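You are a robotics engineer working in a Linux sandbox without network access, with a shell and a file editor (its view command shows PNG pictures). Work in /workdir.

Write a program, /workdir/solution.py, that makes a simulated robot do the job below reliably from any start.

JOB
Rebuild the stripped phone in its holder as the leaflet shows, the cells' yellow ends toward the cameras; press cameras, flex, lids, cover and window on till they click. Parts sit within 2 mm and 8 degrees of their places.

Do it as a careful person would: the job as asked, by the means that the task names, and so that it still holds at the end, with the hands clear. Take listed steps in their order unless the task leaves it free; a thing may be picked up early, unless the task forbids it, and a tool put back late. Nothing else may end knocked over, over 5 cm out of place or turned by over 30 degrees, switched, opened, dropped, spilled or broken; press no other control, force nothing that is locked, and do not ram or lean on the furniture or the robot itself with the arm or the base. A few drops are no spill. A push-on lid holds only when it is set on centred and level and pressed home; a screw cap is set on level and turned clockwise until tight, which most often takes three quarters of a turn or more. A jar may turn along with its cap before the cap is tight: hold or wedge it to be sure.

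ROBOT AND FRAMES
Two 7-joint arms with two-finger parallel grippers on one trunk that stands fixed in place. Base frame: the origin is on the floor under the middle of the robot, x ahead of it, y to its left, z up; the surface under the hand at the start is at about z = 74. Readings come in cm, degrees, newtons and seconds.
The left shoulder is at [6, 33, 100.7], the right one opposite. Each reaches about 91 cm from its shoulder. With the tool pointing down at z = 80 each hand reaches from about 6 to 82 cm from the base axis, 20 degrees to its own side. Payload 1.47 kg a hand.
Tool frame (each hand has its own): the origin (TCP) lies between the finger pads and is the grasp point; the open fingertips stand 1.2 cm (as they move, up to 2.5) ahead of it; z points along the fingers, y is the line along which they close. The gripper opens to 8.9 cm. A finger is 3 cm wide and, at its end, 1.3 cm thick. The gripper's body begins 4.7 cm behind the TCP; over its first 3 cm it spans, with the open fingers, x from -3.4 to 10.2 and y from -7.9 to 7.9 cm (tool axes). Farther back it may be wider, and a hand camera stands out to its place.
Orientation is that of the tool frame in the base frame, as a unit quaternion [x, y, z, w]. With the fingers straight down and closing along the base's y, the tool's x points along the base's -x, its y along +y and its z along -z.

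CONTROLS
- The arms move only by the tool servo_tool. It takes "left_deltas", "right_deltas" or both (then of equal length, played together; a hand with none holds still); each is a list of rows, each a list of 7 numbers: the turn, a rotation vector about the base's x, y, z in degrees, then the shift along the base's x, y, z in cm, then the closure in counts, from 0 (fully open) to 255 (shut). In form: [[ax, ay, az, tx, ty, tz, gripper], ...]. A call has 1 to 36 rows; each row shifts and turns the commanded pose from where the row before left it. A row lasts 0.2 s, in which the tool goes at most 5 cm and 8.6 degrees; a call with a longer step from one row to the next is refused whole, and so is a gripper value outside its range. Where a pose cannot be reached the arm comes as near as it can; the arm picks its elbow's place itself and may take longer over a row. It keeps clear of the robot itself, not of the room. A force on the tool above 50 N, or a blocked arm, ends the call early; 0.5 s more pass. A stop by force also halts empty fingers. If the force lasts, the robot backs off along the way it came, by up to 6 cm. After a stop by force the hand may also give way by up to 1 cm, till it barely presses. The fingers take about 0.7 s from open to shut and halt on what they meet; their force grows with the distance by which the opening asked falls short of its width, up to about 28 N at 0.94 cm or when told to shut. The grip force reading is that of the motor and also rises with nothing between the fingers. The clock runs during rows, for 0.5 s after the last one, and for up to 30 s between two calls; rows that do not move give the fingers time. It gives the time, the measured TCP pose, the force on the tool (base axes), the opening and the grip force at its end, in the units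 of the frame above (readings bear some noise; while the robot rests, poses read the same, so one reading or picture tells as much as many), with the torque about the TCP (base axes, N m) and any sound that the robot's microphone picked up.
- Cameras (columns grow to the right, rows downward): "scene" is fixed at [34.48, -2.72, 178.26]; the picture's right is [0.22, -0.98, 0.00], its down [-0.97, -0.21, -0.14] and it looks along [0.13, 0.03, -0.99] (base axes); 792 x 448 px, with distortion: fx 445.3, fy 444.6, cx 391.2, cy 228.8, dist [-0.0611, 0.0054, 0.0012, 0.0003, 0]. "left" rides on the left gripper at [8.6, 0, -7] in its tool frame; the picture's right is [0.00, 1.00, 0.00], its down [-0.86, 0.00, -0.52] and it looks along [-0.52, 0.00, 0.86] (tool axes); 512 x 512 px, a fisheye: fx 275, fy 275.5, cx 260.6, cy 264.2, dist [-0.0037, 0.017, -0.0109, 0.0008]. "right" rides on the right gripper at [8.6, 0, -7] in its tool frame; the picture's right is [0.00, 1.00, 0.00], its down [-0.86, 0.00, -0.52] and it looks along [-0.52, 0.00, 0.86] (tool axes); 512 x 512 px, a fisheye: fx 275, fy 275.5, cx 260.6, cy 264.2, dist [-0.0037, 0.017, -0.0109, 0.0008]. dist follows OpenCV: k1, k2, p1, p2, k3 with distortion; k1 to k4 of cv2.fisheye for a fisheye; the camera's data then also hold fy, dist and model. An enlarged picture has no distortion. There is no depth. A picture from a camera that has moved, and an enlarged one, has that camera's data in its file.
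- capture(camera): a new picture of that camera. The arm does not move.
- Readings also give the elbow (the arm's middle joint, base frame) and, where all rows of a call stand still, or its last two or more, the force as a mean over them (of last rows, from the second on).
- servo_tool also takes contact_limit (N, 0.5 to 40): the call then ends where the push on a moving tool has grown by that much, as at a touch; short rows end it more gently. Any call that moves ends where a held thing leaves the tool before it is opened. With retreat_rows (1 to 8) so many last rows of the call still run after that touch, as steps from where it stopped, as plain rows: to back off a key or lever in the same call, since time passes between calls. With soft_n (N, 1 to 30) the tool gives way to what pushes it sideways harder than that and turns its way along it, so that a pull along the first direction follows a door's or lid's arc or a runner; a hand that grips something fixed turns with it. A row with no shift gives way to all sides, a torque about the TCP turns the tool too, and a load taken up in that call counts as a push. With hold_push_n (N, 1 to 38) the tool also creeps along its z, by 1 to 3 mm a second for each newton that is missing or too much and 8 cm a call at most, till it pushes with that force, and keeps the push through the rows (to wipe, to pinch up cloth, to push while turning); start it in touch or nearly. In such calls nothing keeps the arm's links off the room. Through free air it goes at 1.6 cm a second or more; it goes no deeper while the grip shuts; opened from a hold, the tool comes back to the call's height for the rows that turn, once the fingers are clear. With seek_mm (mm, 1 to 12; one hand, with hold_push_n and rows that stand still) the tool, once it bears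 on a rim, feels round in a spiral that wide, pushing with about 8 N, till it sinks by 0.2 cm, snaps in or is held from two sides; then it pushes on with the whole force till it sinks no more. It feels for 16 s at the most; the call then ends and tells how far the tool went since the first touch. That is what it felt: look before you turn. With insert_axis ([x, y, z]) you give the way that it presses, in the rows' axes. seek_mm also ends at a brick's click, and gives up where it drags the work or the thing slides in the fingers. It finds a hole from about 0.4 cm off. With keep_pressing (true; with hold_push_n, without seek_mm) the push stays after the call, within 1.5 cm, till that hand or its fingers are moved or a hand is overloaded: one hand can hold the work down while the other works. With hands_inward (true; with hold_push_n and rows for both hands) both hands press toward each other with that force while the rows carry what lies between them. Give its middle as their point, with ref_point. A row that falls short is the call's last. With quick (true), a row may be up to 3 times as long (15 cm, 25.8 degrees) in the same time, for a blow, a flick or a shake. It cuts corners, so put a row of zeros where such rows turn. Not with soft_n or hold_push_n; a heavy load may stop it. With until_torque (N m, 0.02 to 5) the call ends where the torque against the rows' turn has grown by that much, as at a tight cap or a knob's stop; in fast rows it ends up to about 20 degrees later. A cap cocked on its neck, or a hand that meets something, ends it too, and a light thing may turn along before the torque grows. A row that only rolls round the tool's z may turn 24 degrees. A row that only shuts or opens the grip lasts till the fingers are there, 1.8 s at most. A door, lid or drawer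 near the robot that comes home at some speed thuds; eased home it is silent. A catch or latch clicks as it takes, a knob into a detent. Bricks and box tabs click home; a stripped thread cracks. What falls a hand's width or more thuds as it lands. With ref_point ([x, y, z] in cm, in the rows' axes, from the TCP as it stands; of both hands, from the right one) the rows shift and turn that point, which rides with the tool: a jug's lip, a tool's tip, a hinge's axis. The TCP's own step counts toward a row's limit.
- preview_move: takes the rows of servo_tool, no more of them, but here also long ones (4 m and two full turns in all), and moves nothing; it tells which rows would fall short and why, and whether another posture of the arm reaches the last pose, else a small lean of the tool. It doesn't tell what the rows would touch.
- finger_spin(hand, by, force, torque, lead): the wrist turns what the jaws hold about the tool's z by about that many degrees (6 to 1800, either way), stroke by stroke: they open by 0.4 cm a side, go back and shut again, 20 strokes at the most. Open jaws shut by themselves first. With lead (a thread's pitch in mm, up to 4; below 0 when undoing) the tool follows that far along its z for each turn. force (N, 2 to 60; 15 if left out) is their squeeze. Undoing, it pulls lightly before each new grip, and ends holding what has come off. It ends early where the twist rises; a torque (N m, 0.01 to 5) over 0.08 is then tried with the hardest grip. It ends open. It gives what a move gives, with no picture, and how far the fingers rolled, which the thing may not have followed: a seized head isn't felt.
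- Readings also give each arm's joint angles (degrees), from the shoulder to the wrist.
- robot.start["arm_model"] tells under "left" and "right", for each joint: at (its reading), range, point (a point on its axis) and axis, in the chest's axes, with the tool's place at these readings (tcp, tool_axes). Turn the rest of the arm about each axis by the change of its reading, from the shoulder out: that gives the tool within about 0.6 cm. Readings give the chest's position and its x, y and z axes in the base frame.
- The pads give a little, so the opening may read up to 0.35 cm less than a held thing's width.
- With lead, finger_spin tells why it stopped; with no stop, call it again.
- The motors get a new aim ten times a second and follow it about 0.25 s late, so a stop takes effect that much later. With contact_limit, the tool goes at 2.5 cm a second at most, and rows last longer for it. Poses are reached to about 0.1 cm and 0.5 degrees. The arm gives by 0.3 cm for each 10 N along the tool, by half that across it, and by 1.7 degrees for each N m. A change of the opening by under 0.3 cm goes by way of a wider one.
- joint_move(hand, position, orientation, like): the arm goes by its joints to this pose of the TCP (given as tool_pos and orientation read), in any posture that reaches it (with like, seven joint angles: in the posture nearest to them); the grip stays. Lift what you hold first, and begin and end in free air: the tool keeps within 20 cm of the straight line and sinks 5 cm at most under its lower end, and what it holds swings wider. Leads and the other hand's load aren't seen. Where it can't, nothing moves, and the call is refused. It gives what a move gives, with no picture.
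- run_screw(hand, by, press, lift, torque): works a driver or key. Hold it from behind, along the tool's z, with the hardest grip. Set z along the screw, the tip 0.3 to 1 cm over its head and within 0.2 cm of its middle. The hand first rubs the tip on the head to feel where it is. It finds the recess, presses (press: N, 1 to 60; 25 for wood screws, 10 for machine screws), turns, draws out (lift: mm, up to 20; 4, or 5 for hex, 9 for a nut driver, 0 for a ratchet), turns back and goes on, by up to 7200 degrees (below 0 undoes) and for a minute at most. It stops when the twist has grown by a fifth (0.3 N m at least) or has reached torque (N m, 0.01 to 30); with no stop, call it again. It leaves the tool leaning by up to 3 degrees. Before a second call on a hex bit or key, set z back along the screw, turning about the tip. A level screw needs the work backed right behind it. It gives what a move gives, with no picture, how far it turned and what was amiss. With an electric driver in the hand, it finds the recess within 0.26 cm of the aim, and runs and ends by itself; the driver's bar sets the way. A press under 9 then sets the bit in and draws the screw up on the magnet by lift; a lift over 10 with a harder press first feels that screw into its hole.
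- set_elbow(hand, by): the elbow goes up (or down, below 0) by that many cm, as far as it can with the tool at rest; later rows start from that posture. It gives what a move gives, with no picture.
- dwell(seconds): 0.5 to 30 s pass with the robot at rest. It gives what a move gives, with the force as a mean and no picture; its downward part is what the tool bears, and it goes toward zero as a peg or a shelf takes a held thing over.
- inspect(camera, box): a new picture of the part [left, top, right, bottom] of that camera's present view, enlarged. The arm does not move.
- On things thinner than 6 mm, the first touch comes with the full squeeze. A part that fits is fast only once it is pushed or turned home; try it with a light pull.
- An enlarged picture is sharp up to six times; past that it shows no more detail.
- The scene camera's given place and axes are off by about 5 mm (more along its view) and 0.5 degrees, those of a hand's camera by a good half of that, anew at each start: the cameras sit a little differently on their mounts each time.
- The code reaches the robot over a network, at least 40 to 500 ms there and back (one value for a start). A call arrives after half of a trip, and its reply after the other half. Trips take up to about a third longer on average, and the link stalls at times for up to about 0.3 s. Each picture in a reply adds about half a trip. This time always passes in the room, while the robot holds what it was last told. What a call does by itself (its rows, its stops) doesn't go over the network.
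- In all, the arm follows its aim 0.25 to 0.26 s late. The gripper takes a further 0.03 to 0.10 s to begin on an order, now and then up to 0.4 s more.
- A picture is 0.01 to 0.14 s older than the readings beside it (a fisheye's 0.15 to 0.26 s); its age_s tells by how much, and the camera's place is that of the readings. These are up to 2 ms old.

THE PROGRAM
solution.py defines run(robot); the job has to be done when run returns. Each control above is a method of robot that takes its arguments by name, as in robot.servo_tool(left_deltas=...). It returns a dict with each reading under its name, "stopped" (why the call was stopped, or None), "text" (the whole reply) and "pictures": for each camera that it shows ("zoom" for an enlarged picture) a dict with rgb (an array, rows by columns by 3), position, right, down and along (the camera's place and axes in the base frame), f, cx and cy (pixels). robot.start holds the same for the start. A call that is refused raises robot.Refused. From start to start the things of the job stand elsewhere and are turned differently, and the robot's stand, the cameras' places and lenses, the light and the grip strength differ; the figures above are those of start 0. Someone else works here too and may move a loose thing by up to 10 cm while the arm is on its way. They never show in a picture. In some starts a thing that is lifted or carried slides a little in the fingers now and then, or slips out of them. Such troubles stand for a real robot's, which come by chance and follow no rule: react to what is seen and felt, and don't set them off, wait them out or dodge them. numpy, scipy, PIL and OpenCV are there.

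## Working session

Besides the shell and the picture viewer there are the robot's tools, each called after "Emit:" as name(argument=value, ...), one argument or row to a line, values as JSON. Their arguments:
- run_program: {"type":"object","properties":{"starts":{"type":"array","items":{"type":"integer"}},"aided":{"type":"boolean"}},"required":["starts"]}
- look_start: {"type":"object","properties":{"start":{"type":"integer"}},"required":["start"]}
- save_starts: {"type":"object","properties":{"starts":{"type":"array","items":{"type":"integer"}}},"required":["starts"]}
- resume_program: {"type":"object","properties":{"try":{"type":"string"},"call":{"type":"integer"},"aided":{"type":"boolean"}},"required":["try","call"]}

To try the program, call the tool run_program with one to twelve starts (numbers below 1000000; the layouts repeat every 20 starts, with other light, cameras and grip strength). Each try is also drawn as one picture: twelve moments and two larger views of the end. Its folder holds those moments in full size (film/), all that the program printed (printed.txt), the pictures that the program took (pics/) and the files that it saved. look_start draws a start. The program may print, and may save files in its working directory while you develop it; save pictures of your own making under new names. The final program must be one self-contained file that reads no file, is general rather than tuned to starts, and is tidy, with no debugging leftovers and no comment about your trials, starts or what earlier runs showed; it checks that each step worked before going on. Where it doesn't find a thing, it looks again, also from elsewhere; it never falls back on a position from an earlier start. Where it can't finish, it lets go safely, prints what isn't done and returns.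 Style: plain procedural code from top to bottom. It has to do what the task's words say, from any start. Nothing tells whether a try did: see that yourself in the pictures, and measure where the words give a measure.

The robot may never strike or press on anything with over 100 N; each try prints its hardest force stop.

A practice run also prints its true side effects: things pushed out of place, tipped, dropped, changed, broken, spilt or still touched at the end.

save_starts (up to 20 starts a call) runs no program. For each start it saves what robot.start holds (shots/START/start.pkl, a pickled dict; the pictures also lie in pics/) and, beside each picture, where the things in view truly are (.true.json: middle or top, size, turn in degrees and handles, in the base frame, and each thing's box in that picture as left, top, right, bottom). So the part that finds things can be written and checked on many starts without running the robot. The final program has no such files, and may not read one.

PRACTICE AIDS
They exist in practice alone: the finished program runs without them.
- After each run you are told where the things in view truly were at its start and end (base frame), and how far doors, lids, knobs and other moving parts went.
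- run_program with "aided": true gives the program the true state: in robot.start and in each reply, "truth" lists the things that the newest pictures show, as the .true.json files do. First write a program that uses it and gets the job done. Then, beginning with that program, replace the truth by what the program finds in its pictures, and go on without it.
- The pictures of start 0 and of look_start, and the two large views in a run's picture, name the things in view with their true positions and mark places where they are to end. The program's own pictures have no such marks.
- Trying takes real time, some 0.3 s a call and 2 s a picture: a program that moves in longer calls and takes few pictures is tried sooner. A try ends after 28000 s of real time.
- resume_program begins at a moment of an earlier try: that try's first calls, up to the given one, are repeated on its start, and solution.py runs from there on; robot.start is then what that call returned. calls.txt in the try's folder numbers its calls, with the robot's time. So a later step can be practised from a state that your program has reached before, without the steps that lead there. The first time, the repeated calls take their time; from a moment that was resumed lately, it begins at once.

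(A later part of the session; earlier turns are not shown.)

View /workdir/tmp/m.png

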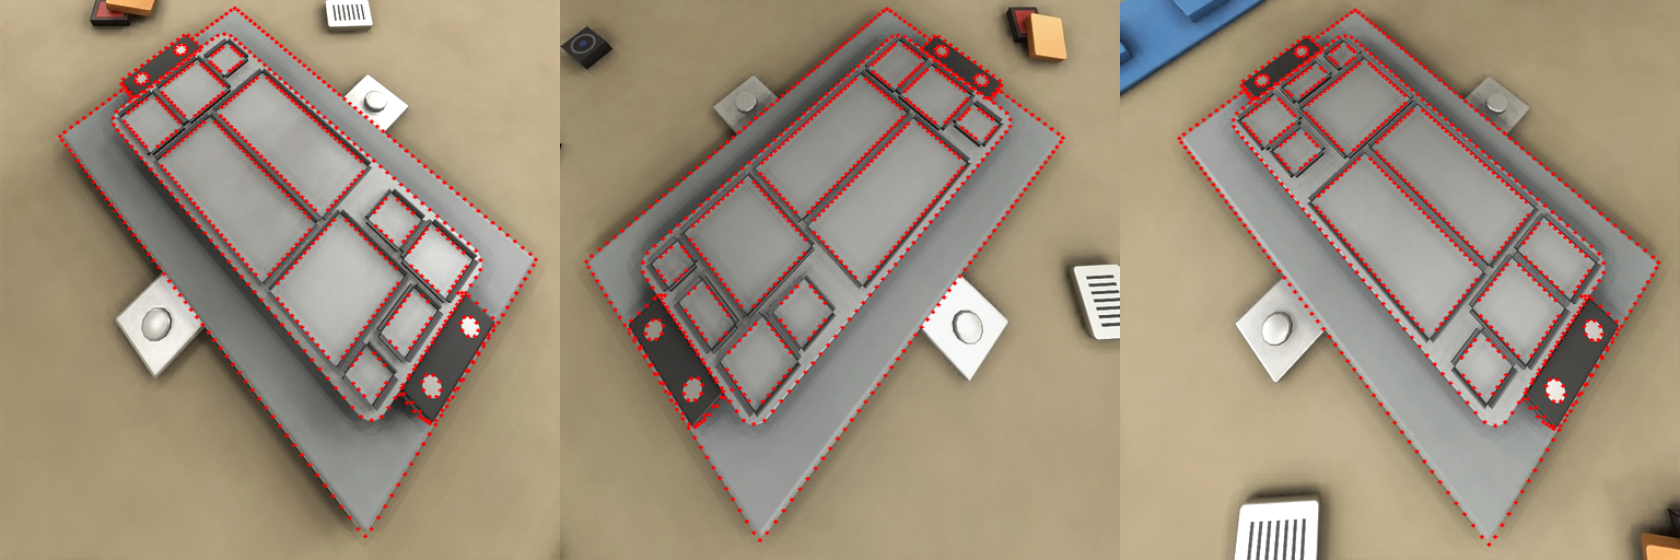

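```bash
cd /workdir && ls && wc -l src/*.py && cat src/a_head.py src/b_shapes.py
```

```text
an4.py
an5.py
ba.py
dev.py
ex1.py
ex2.py
ex3.py
ex4.py
ex5.py
ex6.py
ex7.py
layouts.py
lib0.py
mont.py
pics
rough.py
runs
shots
show.py
solution.py
src
start0
t1.py
t10.py
t2.py
t3.py
t4.py
t5.py
t6.py
t7.py
t8.py
t9.py
tmp
   14 src/a_head.py
  109 src/b_shapes.py
  177 src/c_geometry.py
   85 src/d_fit.py
  181 src/e_search.py
  566 total
"""Rebuild the stripped phone in its holder.

The hand cameras find the holder and the parts by matching shape models to the pictures. Each part
is gripped by its upper edge, lined up with its seat in pictures that show both, set down, pressed
where the job asks for it, and looked at again before the next one is fetched.

Lengths are in cm and angles in degrees. A pose is a 4 x 4 matrix. The phone's own frame has its
origin in the middle of its floor, x toward the cameras and z up.
"""
import cv2
import numpy as np
from scipy import ndimage, sparse
from scipy.spatial.transform import Rotation

# ---------------------------------------------------------------------------------------------
# What the things look like
# ---------------------------------------------------------------------------------------------

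# A shape is a list of blocks: (x, y, length, width, corner radius, foot, top, colour). A block
# whose foot is at its top is a print. The first block is the body.
SHAPES = {
    "cell": [
        (0, 0, 5.4, 2.4, 0, 0.02, 0.55, "black"),
        (2.295, 0, 0.8, 2.4, 0, 0.55, 0.55, "yellow")],
    "front camera": [
        (0, 0, 0.9, 0.9, 0, 0.03, 0.5, "gold"),
        (0, 0, 0.68, 0.68, 0.34, 0.5, 0.5, "ring"),
        (0, 0, 0.556, 0.556, 0.278, 0.5, 0.5, "glass"),
        (0, 0, 0.2, 0.2, 0.1, 0.5, 0.5, "lens")],
    "earpiece": [
        (0, 0, 0.8, 1.6, 0, 0.025, 0.5, "white"),
        (0, 0, 0.3, 1.1, 0, 0.5, 0.5, "black")],
    "usb board": [
        (0, 0, 1.9, 1.9, 0, 0, 0.15, "blue"),
        (0.65, -0.15, 0.4, 0.9, 0, 0.15, 0.15, "gold"),
        (-0.5, 0, 0.88, 0.98, 0.12, 0.15, 0.5, "silver")],
    "main board": [
        (0, 0, 2.6, 3.2, 0, 0, 0.15, "green"),
        (-1.0, 0.95, 0.4, 0.9, 0, 0.15, 0.15, "gold"),
        (0.2, -0.3, 1.38, 1.88, 0, 0.15, 0.545, "silver"),
        (0.2, -0.3, 1.2, 1.7, 0, 0.545, 0.545, "green"),
        (0.2, -0.05, 0.9, 0.9, 0, 0.545, 0.545, "black"),
        (0.2, -0.83, 0.7, 0.4, 0, 0.545, 0.545, "black")],
    "zoom camera": [
        (0, 0, 1.2, 1.2, 0, 0.03, 0.7, "silver"),
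        (0, 0, 0.91, 0.91, 0.455, 0.7, 0.7, "ring"),
        (0, 0, 0.744, 0.744, 0.372, 0.7, 0.7, "glass"),
        (0, 0, 0.27, 0.27, 0.135, 0.7, 0.7, "lens")],
    "wide camera": [
        (0, 0, 1.5, 1.5, 0, 0, 0.7, "black"),
        (0, 0, 1.136, 1.136, 0.568, 0.7, 0.7, "ring"),
        (0, 0, 0.93, 0.93, 0.465, 0.7, 0.7, "glass"),
        (0, 0, 0.34, 0.34, 0.17, 0.7, 0.7, "lens")],
    "motor": [
        (0, 0, 1.1, 1.1, 0.55, 0.035, 0.5, "silver"),
        (0, 0, 0.6, 0.6, 0.3, 0.5, 0.5, "gold")],
    "loudspeaker": [
        (0, 0, 1.9, 1.4, 0, 0, 0.5, "black"),
        (0, 0, 1.41, 1.0, 0, 0.5, 0.5, "red")],
    "flex": [
        (0, 0, 7.4, 1.0, 0, 0.5, 0.55, "orange")],
    "speaker lid": [
        (0, 0, 2.2, 1.7, 0.12, 0, 0.4, "silver"),
        *[(0.239 * k, 0, 0.097, 0.995, 0, 0.4, 0.4, "black") for k in range(-3, 4)]],
    "copper lid": [
        (0, 0, 1.7, 2.2, 0.12, 0.015, 0.45, "copper")],
    "cover": [
        (0, 0, 12.8, 5.9, 0.55, 0.03, 0.95, "teal"),
        (4.44, 1.81, 3.39, 1.68, 0, 0.95, 0.95, None)],
    "window": [
        (0, 0, 3.76, 2.08, 0.4, 0, 0.4, "black"),
        *[(x, 0, d, d, d / 2, 0.4, 0.4, colour) for x in (-0.85, 0.85)
          for d, colour in ((1.196, "ring"), (0.978, "glass"), (0.36, "lens"))]],
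    "holder": [
        (0, 0, 16.0, 9.6, 0.1, -2.6, -1.45, "grey"),
        (0, 0, 12.8, 5.9, 0.55, -0.3, 0, "grey"),
        *[(x, 0, 1.1, 3.4, 0, -1.45, -0.15, "black") for x in (-6.97, 6.97)],
        *[(x, y, 0.52, 0.52, 0.26, -0.14, -0.14, "silver") for x in (-7, 7) for y in (-1, 1)]],
    "rest": [
        (0, 0, 5.0, 16.0, 0, 0, 0.4, "sky")],
}

# The shades of each colour, from shadow to glare, in a picture balanced on the table's colour.
TABLE_COLOUR = np.array([165.0, 150.0, 120.0])
COLOURS = {
    "black": ((35, 34, 32), (105, 105, 103)),
    "glass": ((30, 29, 27), (200, 198, 188)),
    "lens": ((45, 53, 92), (65, 75, 117), (130, 134, 152), (200, 200, 203)),
    "ring": ((80, 79, 75), (225, 226, 222)),
    "grey": ((90, 95, 100), (200, 200, 205)),
    "silver": ((155, 152, 142), (255, 255, 250)),
    "white": ((185, 182, 170), (255, 252, 238)),
    "yellow": ((195, 160, 40), (216, 181, 45), (240, 215, 115)),
    "gold": ((150, 112, 30), (215, 172, 55), (230, 220, 120), (235, 237, 195)),
    "copper": ((155, 100, 55), (218, 160, 98), (225, 212, 158)),
    "orange": ((180, 100, 36), (220, 123, 43), (210, 155, 115)),
    "red": ((150, 45, 38), (200, 63, 54), (205, 110, 104)),
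    "green": ((42, 90, 52), (55, 120, 68), (112, 143, 113)),
    "blue": ((40, 68, 125), (52, 86, 155), (100, 118, 160)),
    "teal": ((42, 108, 104), (62, 155, 150), (110, 170, 165)),
    "sky": ((65, 115, 165), (100, 155, 210)),
}

# Pockets in the phone's floor: x, y, length, width. Their walls have a lead-in.
POCKETS = {
    "left cell": (-0.95, 1.375, 5.46, 2.46),
    "right cell": (-0.95, -1.375, 5.46, 2.46),
    "front camera": (5.55, -2.05, 0.96, 0.96),
    "earpiece": (5.6, -0.2, 0.86, 1.66),
    "usb board": (-5.05, 0.15, 1.96, 1.96),
    "main board": (3.45, -0.95, 2.66, 3.26),
    "zoom camera": (3.55, 1.82, 1.26, 1.26),
    "wide camera": (5.25, 1.82, 1.56, 1.56),
    "motor": (-5.2, 2.0, 1.16, 1.16),
    "loudspeaker": (-5.05, -1.85, 1.96, 1.46),
}
WALL_UPRIGHT, WALL_TOP, WALL_LEAD = 0.125, 0.212, 0.12
FLOOR_HEIGHT = 2.6      # of the phone's floor over the table

UP = np.array([0.0, 0.0, 1.0])
NONE = np.zeros(3)
```

```bash
cd /workdir && cat src/c_geometry.py src/d_fit.py src/e_search.py
```

```text
# ---------------------------------------------------------------------------------------------
# Geometry
# ---------------------------------------------------------------------------------------------

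def turn(vector):
    """The rotation matrix of a rotation vector in degrees."""
    return Rotation.from_rotvec(np.asarray(vector, float), degrees=True).as_matrix()


def turn_of(matrix):
    return Rotation.from_matrix(matrix[:3, :3]).as_rotvec(degrees=True)


def pose_at(place, yaw=0.0, axes=None):
    pose = np.eye(4)
    pose[:3, :3] = turn(UP * yaw) if axes is None else axes
    pose[:3, 3] = place
    return pose


def shifted(pose, by):
    return pose_at(pose[:3, 3] + by, axes=pose[:3, :3])


def inverse(pose):
    return np.linalg.inv(pose)


def apply(pose, points):
    return np.asarray(points, float) @ pose[:3, :3].T + pose[:3, 3]


def yaw_of(pose):
    return np.degrees(np.arctan2(pose[1, 0] - pose[0, 1], pose[0, 0] + pose[1, 1]))


def tilt_of(pose):
    return np.degrees(np.arccos(np.clip(pose[2, 2], -1, 1)))


def wrap(angle, period=360.0):
    return (angle + period / 2) % period - period / 2


def unit(vectors):
    return vectors / (np.linalg.norm(vectors, axis=-1, keepdims=True) + 1e-12)


def outline(length, width, radius, step):
    """Points round a rectangle with rounded corners, each with its outward normal."""
    for k in range(4):
        out = turn(UP * 90 * k)[:, 0]
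        along = np.cross(UP, out)
        reach, run = (length / 2, width / 2 - radius) if k % 2 == 0 else (width / 2, length / 2 - radius)
        count = int(round(2 * run / step))
        for i in range(count):
            yield out * reach + along * run * ((2 * i + 1) / count - 1), out
        count = int(round(radius * np.pi / 2 / step))
        for i in range(count):
            normal = turn(UP * 90 * (i + 0.5) / count) @ out
            yield out * (reach - radius) + along * run + normal * radius, normal


def depth_in(block, points):
    """How far each point lies inside the block's outline; below zero outside it."""
    x, y, length, width, radius = block[:5]
    over = np.abs(np.asarray(points)[..., :2] - (x, y)) - (length / 2 - radius, width / 2 - radius)
    return radius - np.linalg.norm(np.maximum(over, 0), axis=-1) - np.minimum(over.max(-1), 0)


def edges_of(blocks, step):
    """Samples of a shape's edges, as an array [sample, field, xyz]. The fields: the point, its
    tangent, its outward normal, a face that must look toward the camera for the edge to show, one
    that must look away, and the change of colour outward where that is known."""
    rows = []
    for index, (x, y, length, width, radius, foot, top, colour) in enumerate(blocks):
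        middle = np.array([x, y, 0.0])
        for point, out in outline(length, width, radius, min(step, max(length, width) / 3)):
            point, along = point + middle, np.cross(UP, out)
            under = [b for b in blocks[:index] if depth_in(b, point + 0.02 * out) > 0]
            change = NONE
            if foot == top and not under:
                continue
            if foot == top and colour and {colour, under[-1][7]} & {"black", "glass", "green", "blue"}:
                change = unit(np.subtract(COLOURS[under[-1][7]][0], COLOURS[colour][0]))
            rows.append([point + UP * top, along, out, UP, NONE, change])
            if top - foot > 0.2:
                rows.append([point + UP * foot, along, out, out, NONE, NONE])
        if top - foot > 0.2 and radius == 0:
            for sx, sy in ((1, 1), (1, -1), (-1, 1), (-1, -1)):
                a, b = np.array([sx, 0.0, 0.0]), np.array([0.0, sy, 0.0])
                corner = middle + a * length / 2 + b * width / 2
                for z in np.arange(foot + step / 2, top, step):
                    rows.append([corner + UP * z, UP, b, a, b, NONE])
                    rows.append([corner + UP * z, UP, a, b, a, NONE])
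    return np.array(rows)


def wall_edges(pocket):
    """Where the dark walls of an empty pocket meet its bright floor, seen from any side."""
    x, y, length, width = pocket
    darker = -unit(np.ones(3))
    rows = []
    for point, out in outline(length, width, 0, 0.2):
        along = np.cross(UP, out)
        if abs(point @ along) > abs(along @ (length, width, 0)) / 2 - 0.15:
            continue
        point = point + (x, y, 0)
        lead = UP * WALL_LEAD - out * (WALL_TOP - WALL_UPRIGHT)
        rows.append([point, along, out, -out, NONE, darker])
        rows.append([point + UP * WALL_UPRIGHT, along, out, lead, -out, darker])
        rows.append([point + UP * WALL_TOP + out * WALL_LEAD, along, out, UP, lead, darker])
    return np.array(rows)


def moved_edges(edges, pose):
    edges = edges.copy()
    edges[:, :5] = edges[:, :5] @ pose[:3, :3].T
    edges[:, 0] += pose[:3, 3]
    return edges


def solids_of(blocks, pose, grow=0.0):
    """The blocks that have a height, as boxes: each a pose and half sizes."""
    return [(pose @ pose_at((x, y, (foot + top) / 2)),
             np.array([length - 0.6 * radius, width - 0.6 * radius, top - foot]) / 2 + grow)
            for x, y, length, width, radius, foot, top, _ in blocks if top > foot]


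def hidden(points, eye, solids):
    """Which of the points lie behind one of the boxes as seen from the eye."""
    behind = np.zeros(len(points), bool)
    for pose, half in solids:
        local = inverse(pose)
        start = apply(local, points)
        ray = apply(local, eye) - start + 1e-9
        low, high = (-half - start) / ray, (half - start) / ray
        behind |= np.maximum(np.minimum(low, high).max(1), 0) < np.maximum(low, high).min(1)
    return behind


def spots_of(blocks, size):
    """Points well inside the patches of a shape's upper side, and the colour of each."""
    points, colours = [], []
    for index, block in enumerate(blocks):
        x, y, length, width, _, _, top, colour = block
        share = np.linspace(-0.5, 0.5, 25)
        grid = np.array([(x + a * length, y + b * width, top) for a in share for b in share])
        room = np.min([depth_in(block, grid)] + [-depth_in(b, grid) for b in blocks[index + 1:]], axis=0)
        grid = grid[room >= min(0.75 * room.max(), size / 12)]
        if colour is None or room.max() < 0.045 or colour == "ring":
            continue
        chosen = [grid[0]]
        while len(chosen) < 20:
            gaps = np.linalg.norm(grid[:, None] - chosen, axis=2).min(1)
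            if gaps.max() < size / 10:
                break
            chosen.append(grid[gaps.argmax()])
        points += chosen
        colours += [list(COLOURS).index(colour)] * len(chosen)
    return np.array(points), np.array(colours)


def model_of(blocks):
    size = min(np.sqrt(blocks[0][2] * blocks[0][3]), 5.0)
    points, colours = spots_of(blocks, size)
    return dict(blocks=blocks, size=size, radius=np.hypot(*blocks[0][2:4]) / 2,
                height=max(b[6] for b in blocks), edges=edges_of(blocks, min(size / 10, 0.3)),
                spots=points, colours=colours)


MODELS = {name: model_of(blocks) for name, blocks in SHAPES.items()}
WALLS = {seat: wall_edges(pocket) for seat, pocket in POCKETS.items()}
BARE_HOLDER = MODELS["holder"]["edges"]
MODELS["holder"]["edges"] = np.concatenate([BARE_HOLDER, *WALLS.values()])


# ---------------------------------------------------------------------------------------------
# Measuring a pose in a picture
# ---------------------------------------------------------------------------------------------
# A view is a dict: rgb (balanced on the table's colour), the camera's pose, f and the centre.

def project(view, points):
    """The pixels of the points, and how many pixels a cm is there."""
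    local = (np.asarray(points, float) - view["pose"][:3, 3]) @ view["pose"][:3, :3]
    scale = view["f"] / np.maximum(local[..., 2], 1e-3)
    return local[..., :2] * scale[..., None] + view["centre"], scale


def in_picture(view, pixels, margin=2):
    return ((pixels > margin) & (pixels < np.array(view["rgb"].shape[1::-1]) - 1 - margin)).all(-1)


def sample(image, pixels):
    pixels = pixels.astype(np.float32)
    return cv2.remap(image, pixels[..., 0], pixels[..., 1], cv2.INTER_LINEAR, borderMode=cv2.BORDER_REPLICATE)


def visible_edges(view, edges, pose, blocks, solids):
    """Those of a thing's edge samples that the view shows when the thing is at the pose."""
    placed = moved_edges(edges, pose)
    eye = view["pose"][:3, 3]
    sight = unit(eye - placed[:, 0])
    shown = ((placed[:, 3] * sight).sum(1) > 0.03) & ((placed[:, 4] * sight).sum(1) <= 0)
    shown &= in_picture(view, project(view, placed[:, 0])[0], 4)
    shown[shown] = ~hidden(placed[shown, 0], eye, solids_of(blocks, pose, -0.02) + list(solids))
    return edges[shown]


def find_edges(view, placed, reach):
    """Look across each edge sample, up to reach cm, for the picture's edge. Gives the pixels
    found, the directions looked along and the strength of what was found."""
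    pixels, scale = project(view, placed[:, 0])
    along = unit(project(view, placed[:, 0] + 0.01 * placed[:, 1])[0] - pixels)
    across = along[:, ::-1] * (1, -1)
    across *= np.sign(((project(view, placed[:, 0] + 0.01 * placed[:, 2])[0] - pixels) * across).sum(1))[:, None]
    span = max(reach * np.median(scale), 2.0)
    step = max(0.5, span / 14)
    offsets = np.arange(-int(span / step) - 2, int(span / step) + 3) * step
    line = pixels[:, None] + offsets[:, None] * across[:, None]
    side = along[:, None] * np.clip(0.02 * np.median(scale), 0.6, 2.0)
    profile = sum(sample(view["rgb"], line + k * side) for k in (-1, 0, 1)) / 3
    slope = ndimage.gaussian_filter1d(profile, max(0.8, 0.8 / step), axis=1, order=1, mode="nearest") / step
    known = np.abs(placed[:, 5]).sum(1) > 0
    strength = np.where(known[:, None], (slope * placed[:, None, 5]).sum(2), np.linalg.norm(slope, axis=2))
    peak = (strength[:, 1:-1] >= strength[:, :-2]) & (strength[:, 1:-1] > strength[:, 2:])
    merit = peak * np.sqrt(np.maximum(strength[:, 1:-1], 0)) * np.exp(-0.7 * (offsets[1:-1] / span) ** 2)
    best, row = merit.argmax(1) + 1, np.arange(len(placed))
    a, b, c = strength[row, best - 1], strength[row, best], strength[row, best + 1]
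    offset = offsets[best] + step * np.clip((a - c) / (2 * (a - 2 * b + c) - 1e-9), -0.5, 0.5)
    return pixels + offset[:, None] * across, across, np.where(merit.max(1) > 0, b * max(step, 1.0), 0)


def fit(view, edges, blocks, pose, doubt, reaches, solids=(), prior=None):
    """Move the pose till the edges lie on the picture's. doubt is how far it may be from the
    prior: three lengths and three angles, in the base's axes. Gives the pose and the share of
    the visible edges that the picture bears out."""
    prior = pose if prior is None else prior
    share = 0.0
    for reach in reaches:
        shown = visible_edges(view, edges, pose, blocks, solids)
        if len(shown) < 8:
            return pose, 0.0
        found, across, strength = find_edges(view, moved_edges(shown, pose), reach)
        trust = strength ** 2 / (strength ** 2 + 9.0)
        for _ in range(3):
            points = apply(pose, shown[:, 0])
            pixels, scale = project(view, points)
            miss = ((found - pixels) * across).sum(1) / scale
            back = -((pixels - view["centre"]) * across).sum(1) / view["f"]
            pull = np.c_[across, back] @ view["pose"][:3, :3].T
            slopes = np.c_[pull, np.radians(np.cross(points - pose[:3, 3], pull))]
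            spread_ = np.maximum(reach / 3, 0.4 / scale)
            weight = trust / (1 + (miss / spread_) ** 2) * 20 / len(shown) / np.maximum(spread_ / 2, 0.01) ** 2
            off = np.r_[prior[:3, 3] - pose[:3, 3], turn_of(prior @ inverse(pose))]
            stiff = 1 / np.square(doubt)
            change = np.linalg.solve(slopes.T * weight @ slopes + np.diag(stiff), slopes.T @ (weight * miss) + stiff * off)
            pose = pose_at(pose[:3, 3] + change[:3], axes=turn(change[3:]) @ pose[:3, :3])
        share = np.mean(trust * np.exp(-0.5 * (miss / np.maximum(0.025, 0.8 / scale)) ** 2))
    return pose, share


# ---------------------------------------------------------------------------------------------
# Finding a thing in a picture
# ---------------------------------------------------------------------------------------------

DIRECTIONS = 8          # of edges, over half a turn
GLOSSY = ("glass", "lens", "gold")
SYMMETRY = {"cell": 360, "usb board": 360, "main board": 360, "cover": 360, "holder": 360,
            "front camera": 90, "zoom camera": 90, "wide camera": 90, "motor": 1}


def period_of(name):
    """The turn after which the thing looks and fits the same."""
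    return SYMMETRY.get(name, 180)


def colour_table():
    """How well each of 32 x 32 x 32 colours goes with each named colour."""
    def opponent(rgb):
        light = np.mean(rgb, axis=-1) + 40.0
        red, green, blue = np.moveaxis(np.asarray(rgb, float), -1, 0)
        return np.stack([np.log(light) / 0.16, (red - green) / light / 0.085, ((red + green) / 2 - blue) / light / 0.11], -1)

    cube = opponent(np.moveaxis(np.mgrid[4:256:8, 4:256:8, 4:256:8], 0, -1).reshape(-1, 3))
    table = []
    for name, shades in COLOURS.items():
        line = opponent(np.concatenate([np.linspace(a, b, 12) for a, b in zip(shades, shades[1:])]))
        usual = np.linspace(1.25, 0.5 if name in GLOSSY else 1.0, len(line)).clip(0, 1)
        table.append(np.max([w / (1 + np.square(cube - shade).sum(1) / 3) ** 2 for w, shade in zip(usual, line)], axis=0))
    return np.round(255 * np.array(table)).astype(np.uint8)


LIKENESS = colour_table()


def colour_index(rgb):
    level = np.clip(rgb, 0, 255).astype(np.int32) >> 3
    return (level[..., 0] << 10) + (level[..., 1] << 5) + level[..., 2]


def on_plane(view, pixels, z):
    """Where the rays through the pixels meet the level z."""
    flat = (np.asarray(pixels, float) - view["centre"]) / view["f"]
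    rays = np.concatenate([flat, np.ones_like(flat[..., :1])], -1) @ view["pose"][:3, :3].T
    eye = view["pose"][:3, 3]
    return eye + rays * (z - eye[2]) / np.minimum(rays[..., 2:], -0.2)


def plan_of(view, z, low, high):
    """A rectangle of the level z as seen from straight above: its edges and its colours."""
    middle = np.r_[(low + high) / 2, z]
    scale = project(view, middle)[1]
    pitch = 0.05 if scale > 10 else 0.1
    size = np.maximum(((high - low) / pitch).astype(int), 8)
    corners = np.array([(0, 0), (1, 0), (1, 1), (0, 1)]) * size
    pixels = project(view, np.c_[low + corners * pitch, np.full(4, z)])[0]
    warp = cv2.getPerspectiveTransform(pixels.astype(np.float32), corners[:, ::-1].astype(np.float32))
    shape = (int(size[1]), int(size[0]))
    soft = cv2.GaussianBlur(view["rgb"], (0, 0), max(0.35 * pitch * scale, 0.3))
    rgb = cv2.warpPerspective(soft, warp, shape, borderMode=cv2.BORDER_REPLICATE)
    seen = cv2.warpPerspective(np.ones(soft.shape[:2], np.uint8), warp, shape, flags=cv2.INTER_NEAREST)
    dx, dy = (cv2.Sobel(rgb, cv2.CV_32F, a, 1 - a, scale=1 / 8) for a in (0, 1))
    xx, yy, xy = (np.einsum("ijk,ijk->ij", a, b) for a, b in ((dx, dx), (dy, dy), (dx, dy)))
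    power = (xx + yy) * np.float32(max(1.0, 1 / (pitch * scale)) ** 2)
    heading = (cv2.phase(xx - yy, 2 * xy) * np.float32(256 / (2 * np.pi))).astype(np.uint8)
    return dict(view=view, corner=np.r_[low, z], middle=middle, pitch=pitch, seen=seen, heading=heading,
                strong=(255 * power / (power + 120)).astype(np.uint8) * seen, colour=colour_index(rgb), layers={})


def plan_round(view, middle, half):
    return plan_of(view, middle[2], middle[:2] - half, middle[:2] + half)


def busy_plans(view, z, low, high):
    """A plan for each patch within the bounds that shows more than bare table."""
    soft = cv2.GaussianBlur(view["rgb"], (0, 0), 1.0)
    rough = cv2.morphologyEx(soft, cv2.MORPH_GRADIENT, np.ones((3, 3), np.uint8)).max(2) > 16
    _, labels = cv2.connectedComponents(cv2.dilate(rough.astype(np.uint8), np.ones((7, 7), np.uint8)))
    for index, window in enumerate(ndimage.find_objects(labels)):
        pixels = np.argwhere(labels[window] == index + 1)[::5, ::-1] + (window[1].start, window[0].start)
        places = on_plane(view, pixels, z)[:, :2]
        places = places[((places > low) & (places < high)).all(1)]
        if len(places) > 20:
            yield plan_of(view, z, places.min(0) - 0.4, places.max(0) + 0.4)


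def layer_of(plan, factor, index):
    """One direction of edges, or one colour, on a coarser grid; each cell holds the best near it."""
    if (factor, index) not in plan["layers"]:
        if index < DIRECTIONS:
            suits = np.maximum(np.cos(2 * np.pi * (np.arange(256) / 256 - index / DIRECTIONS)), 0) ** 2
            layer = cv2.multiply(plan["strong"], cv2.LUT(plan["heading"], (255 * suits).astype(np.uint8)), scale=1 / 255)
        else:
            layer = LIKENESS[index - DIRECTIONS].take(plan["colour"]) * plan["seen"]
        wide = 1 + (factor * 3 // 4 if index < DIRECTIONS else factor // 2) * 2
        layer = cv2.dilate(cv2.blur(layer, (1 + factor // 8 * 2,) * 2), np.ones((wide, wide), np.uint8))
        plan["layers"][factor, index] = cv2.blur(layer, (factor + 1, factor + 1))[::factor, ::factor].copy()
    return plan["layers"][factor, index]


def guesses(name, tilts, step):
    """Orientations to try for a thing."""
    period = period_of(name)
    yaws = np.linspace(0, period, int(np.ceil(period / step)), endpoint=False)
    leans = [(tilt * np.cos(a), tilt * np.sin(a), 0) for tilt in tilts
             for a in np.linspace(0, 2 * np.pi, 1 + int(2.2 * np.sqrt(tilt)), endpoint=False)]
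    return (turn(leans)[:, None] @ turn(yaws[:, None] * UP)).reshape(-1, 3, 3)


def templates(model, axes, sight, pitch, margin, shape):
    """For each orientation, the cells of the maps where the thing's edges and colours would show
    when its top's middle is at a given cell. Gives the cells' offsets and a sparse weighting."""
    edges, top = model["edges"], UP * model["height"]

    def flatten(points):
        points = np.einsum("tij,mj->tmi", axes, points)
        return (points - sight * points[..., 2:] / sight[2])[..., :2]

    tangents = flatten(edges[:, 1])
    direction = np.round((np.arctan2(tangents[..., 1], tangents[..., 0]) / np.pi + 0.5) * DIRECTIONS) % DIRECTIONS
    facing = np.einsum("tij,i->tj", axes, sight)
    shown = (facing @ edges[:, 3].T > 0.2) & (facing @ edges[:, 4].T <= 0)
    _, colours, counts = np.unique(model["colours"], return_inverse=True, return_counts=True)
    by_colour = 1 / counts[colours] / len(counts)
    cells = np.round(flatten(np.r_[edges[:, 0], model["spots"]] - top) / pitch).clip(-margin, margin)
    layer = np.c_[direction, np.tile(colours + DIRECTIONS, (len(axes), 1))]
    offsets = ((layer * shape[1] + cells[..., 0]) * shape[2] + cells[..., 1]).astype(int)
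    weights = np.c_[shown / (shown.sum(1, keepdims=True) + 1e-9), np.tile(by_colour, (len(axes), 1))]
    weights *= facing[:, 2:] > 0.3
    rows = 2 * np.arange(len(axes))[:, None] + (np.arange(offsets.shape[1]) >= len(edges))
    used, columns = np.unique(offsets, return_inverse=True)
    return used, sparse.csr_matrix((weights.ravel().astype(np.float32), (rows.ravel(), columns.ravel())))


def rough_poses(plan, name, tilts=(0,), count=3, allowed=None):
    """The best few matches of a thing's model in the plan, each with its merit."""
    model = MODELS[name]
    factor = 2 ** int(np.clip(np.log2(model["size"] / 9 / plan["pitch"]), 1, 4))
    pitch = plan["pitch"] * factor
    margin = int(model["radius"] * 1.6 / pitch) + 2
    near = np.ones((int(2 * model["radius"] / pitch) | 1,) * 2, np.uint8)
    colours = [layer_of(plan, factor, DIRECTIONS + c) for c in np.unique(model["colours"])]
    likely = np.all([cv2.dilate(layer, near) > 60 for layer in colours], axis=0)
    if not likely.any() or np.hypot(*likely.shape) * pitch < 1.5 * model["radius"]:
        return []
    maps = np.array([layer_of(plan, factor, k) for k in range(DIRECTIONS)] + colours)
    cells = np.argwhere(likely & (cv2.blur(maps[:DIRECTIONS].max(0), near.shape) > 25))
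    if allowed is not None:
        cells = cells[allowed(plan["corner"][:2] + cells * pitch)]
    if not len(cells):
        return []
    maps = np.pad(maps, ((0, 0), (margin, margin), (margin, margin))) / np.float32(255)
    axes = guesses(name, tilts, min(12.0, np.degrees(1.4 * pitch / model["radius"])))
    sight = unit(plan["view"]["pose"][:3, 3] - plan["middle"])
    used, weighting = templates(model, axes, sight, pitch, margin, maps.shape)
    starts = (cells[:, 0] + margin) * maps.shape[2] + cells[:, 1] + margin
    merit, which = [], []
    for chunk in np.array_split(starts, 1 + len(starts) * len(used) // 300000):
        sums = weighting @ maps.ravel()[used[:, None] + chunk]
        both = sums[0::2] * sums[1::2]
        merit.append(both.max(0))
        which.append(both.argmax(0))
    merit, which = np.concatenate(merit), np.concatenate(which)
    found = []
    while len(found) < count and merit.max() > 0.2:
        best = merit.argmax()
        top = plan["corner"] + np.r_[cells[best] * pitch, 0]
        found.append((merit[best], pose_at(top - axes[which[best]][:, 2] * model["height"], axes=axes[which[best]])))
        merit[np.linalg.norm(cells - cells[best], axis=1) * pitch < 0.3 * model["size"]] = 0
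    return found


def colour_match(view, model, pose, solids=()):
    """How well the picture's colours go with the thing's, from 0 to 1."""
    points = apply(pose, model["spots"])
    pixels = project(view, points)[0]
    shown = in_picture(view, pixels) & ~hidden(points, view["pose"][:3, 3], solids_of(model["blocks"], pose, -0.02) + list(solids))
    like = LIKENESS[model["colours"], colour_index(sample(view["rgb"], pixels[None])[0])] / 255
    each = [like[shown & (model["colours"] == c)].mean() for c in np.unique(model["colours"][shown])]
    return np.prod(each) ** (1 / len(each)) if each else 0.0
```

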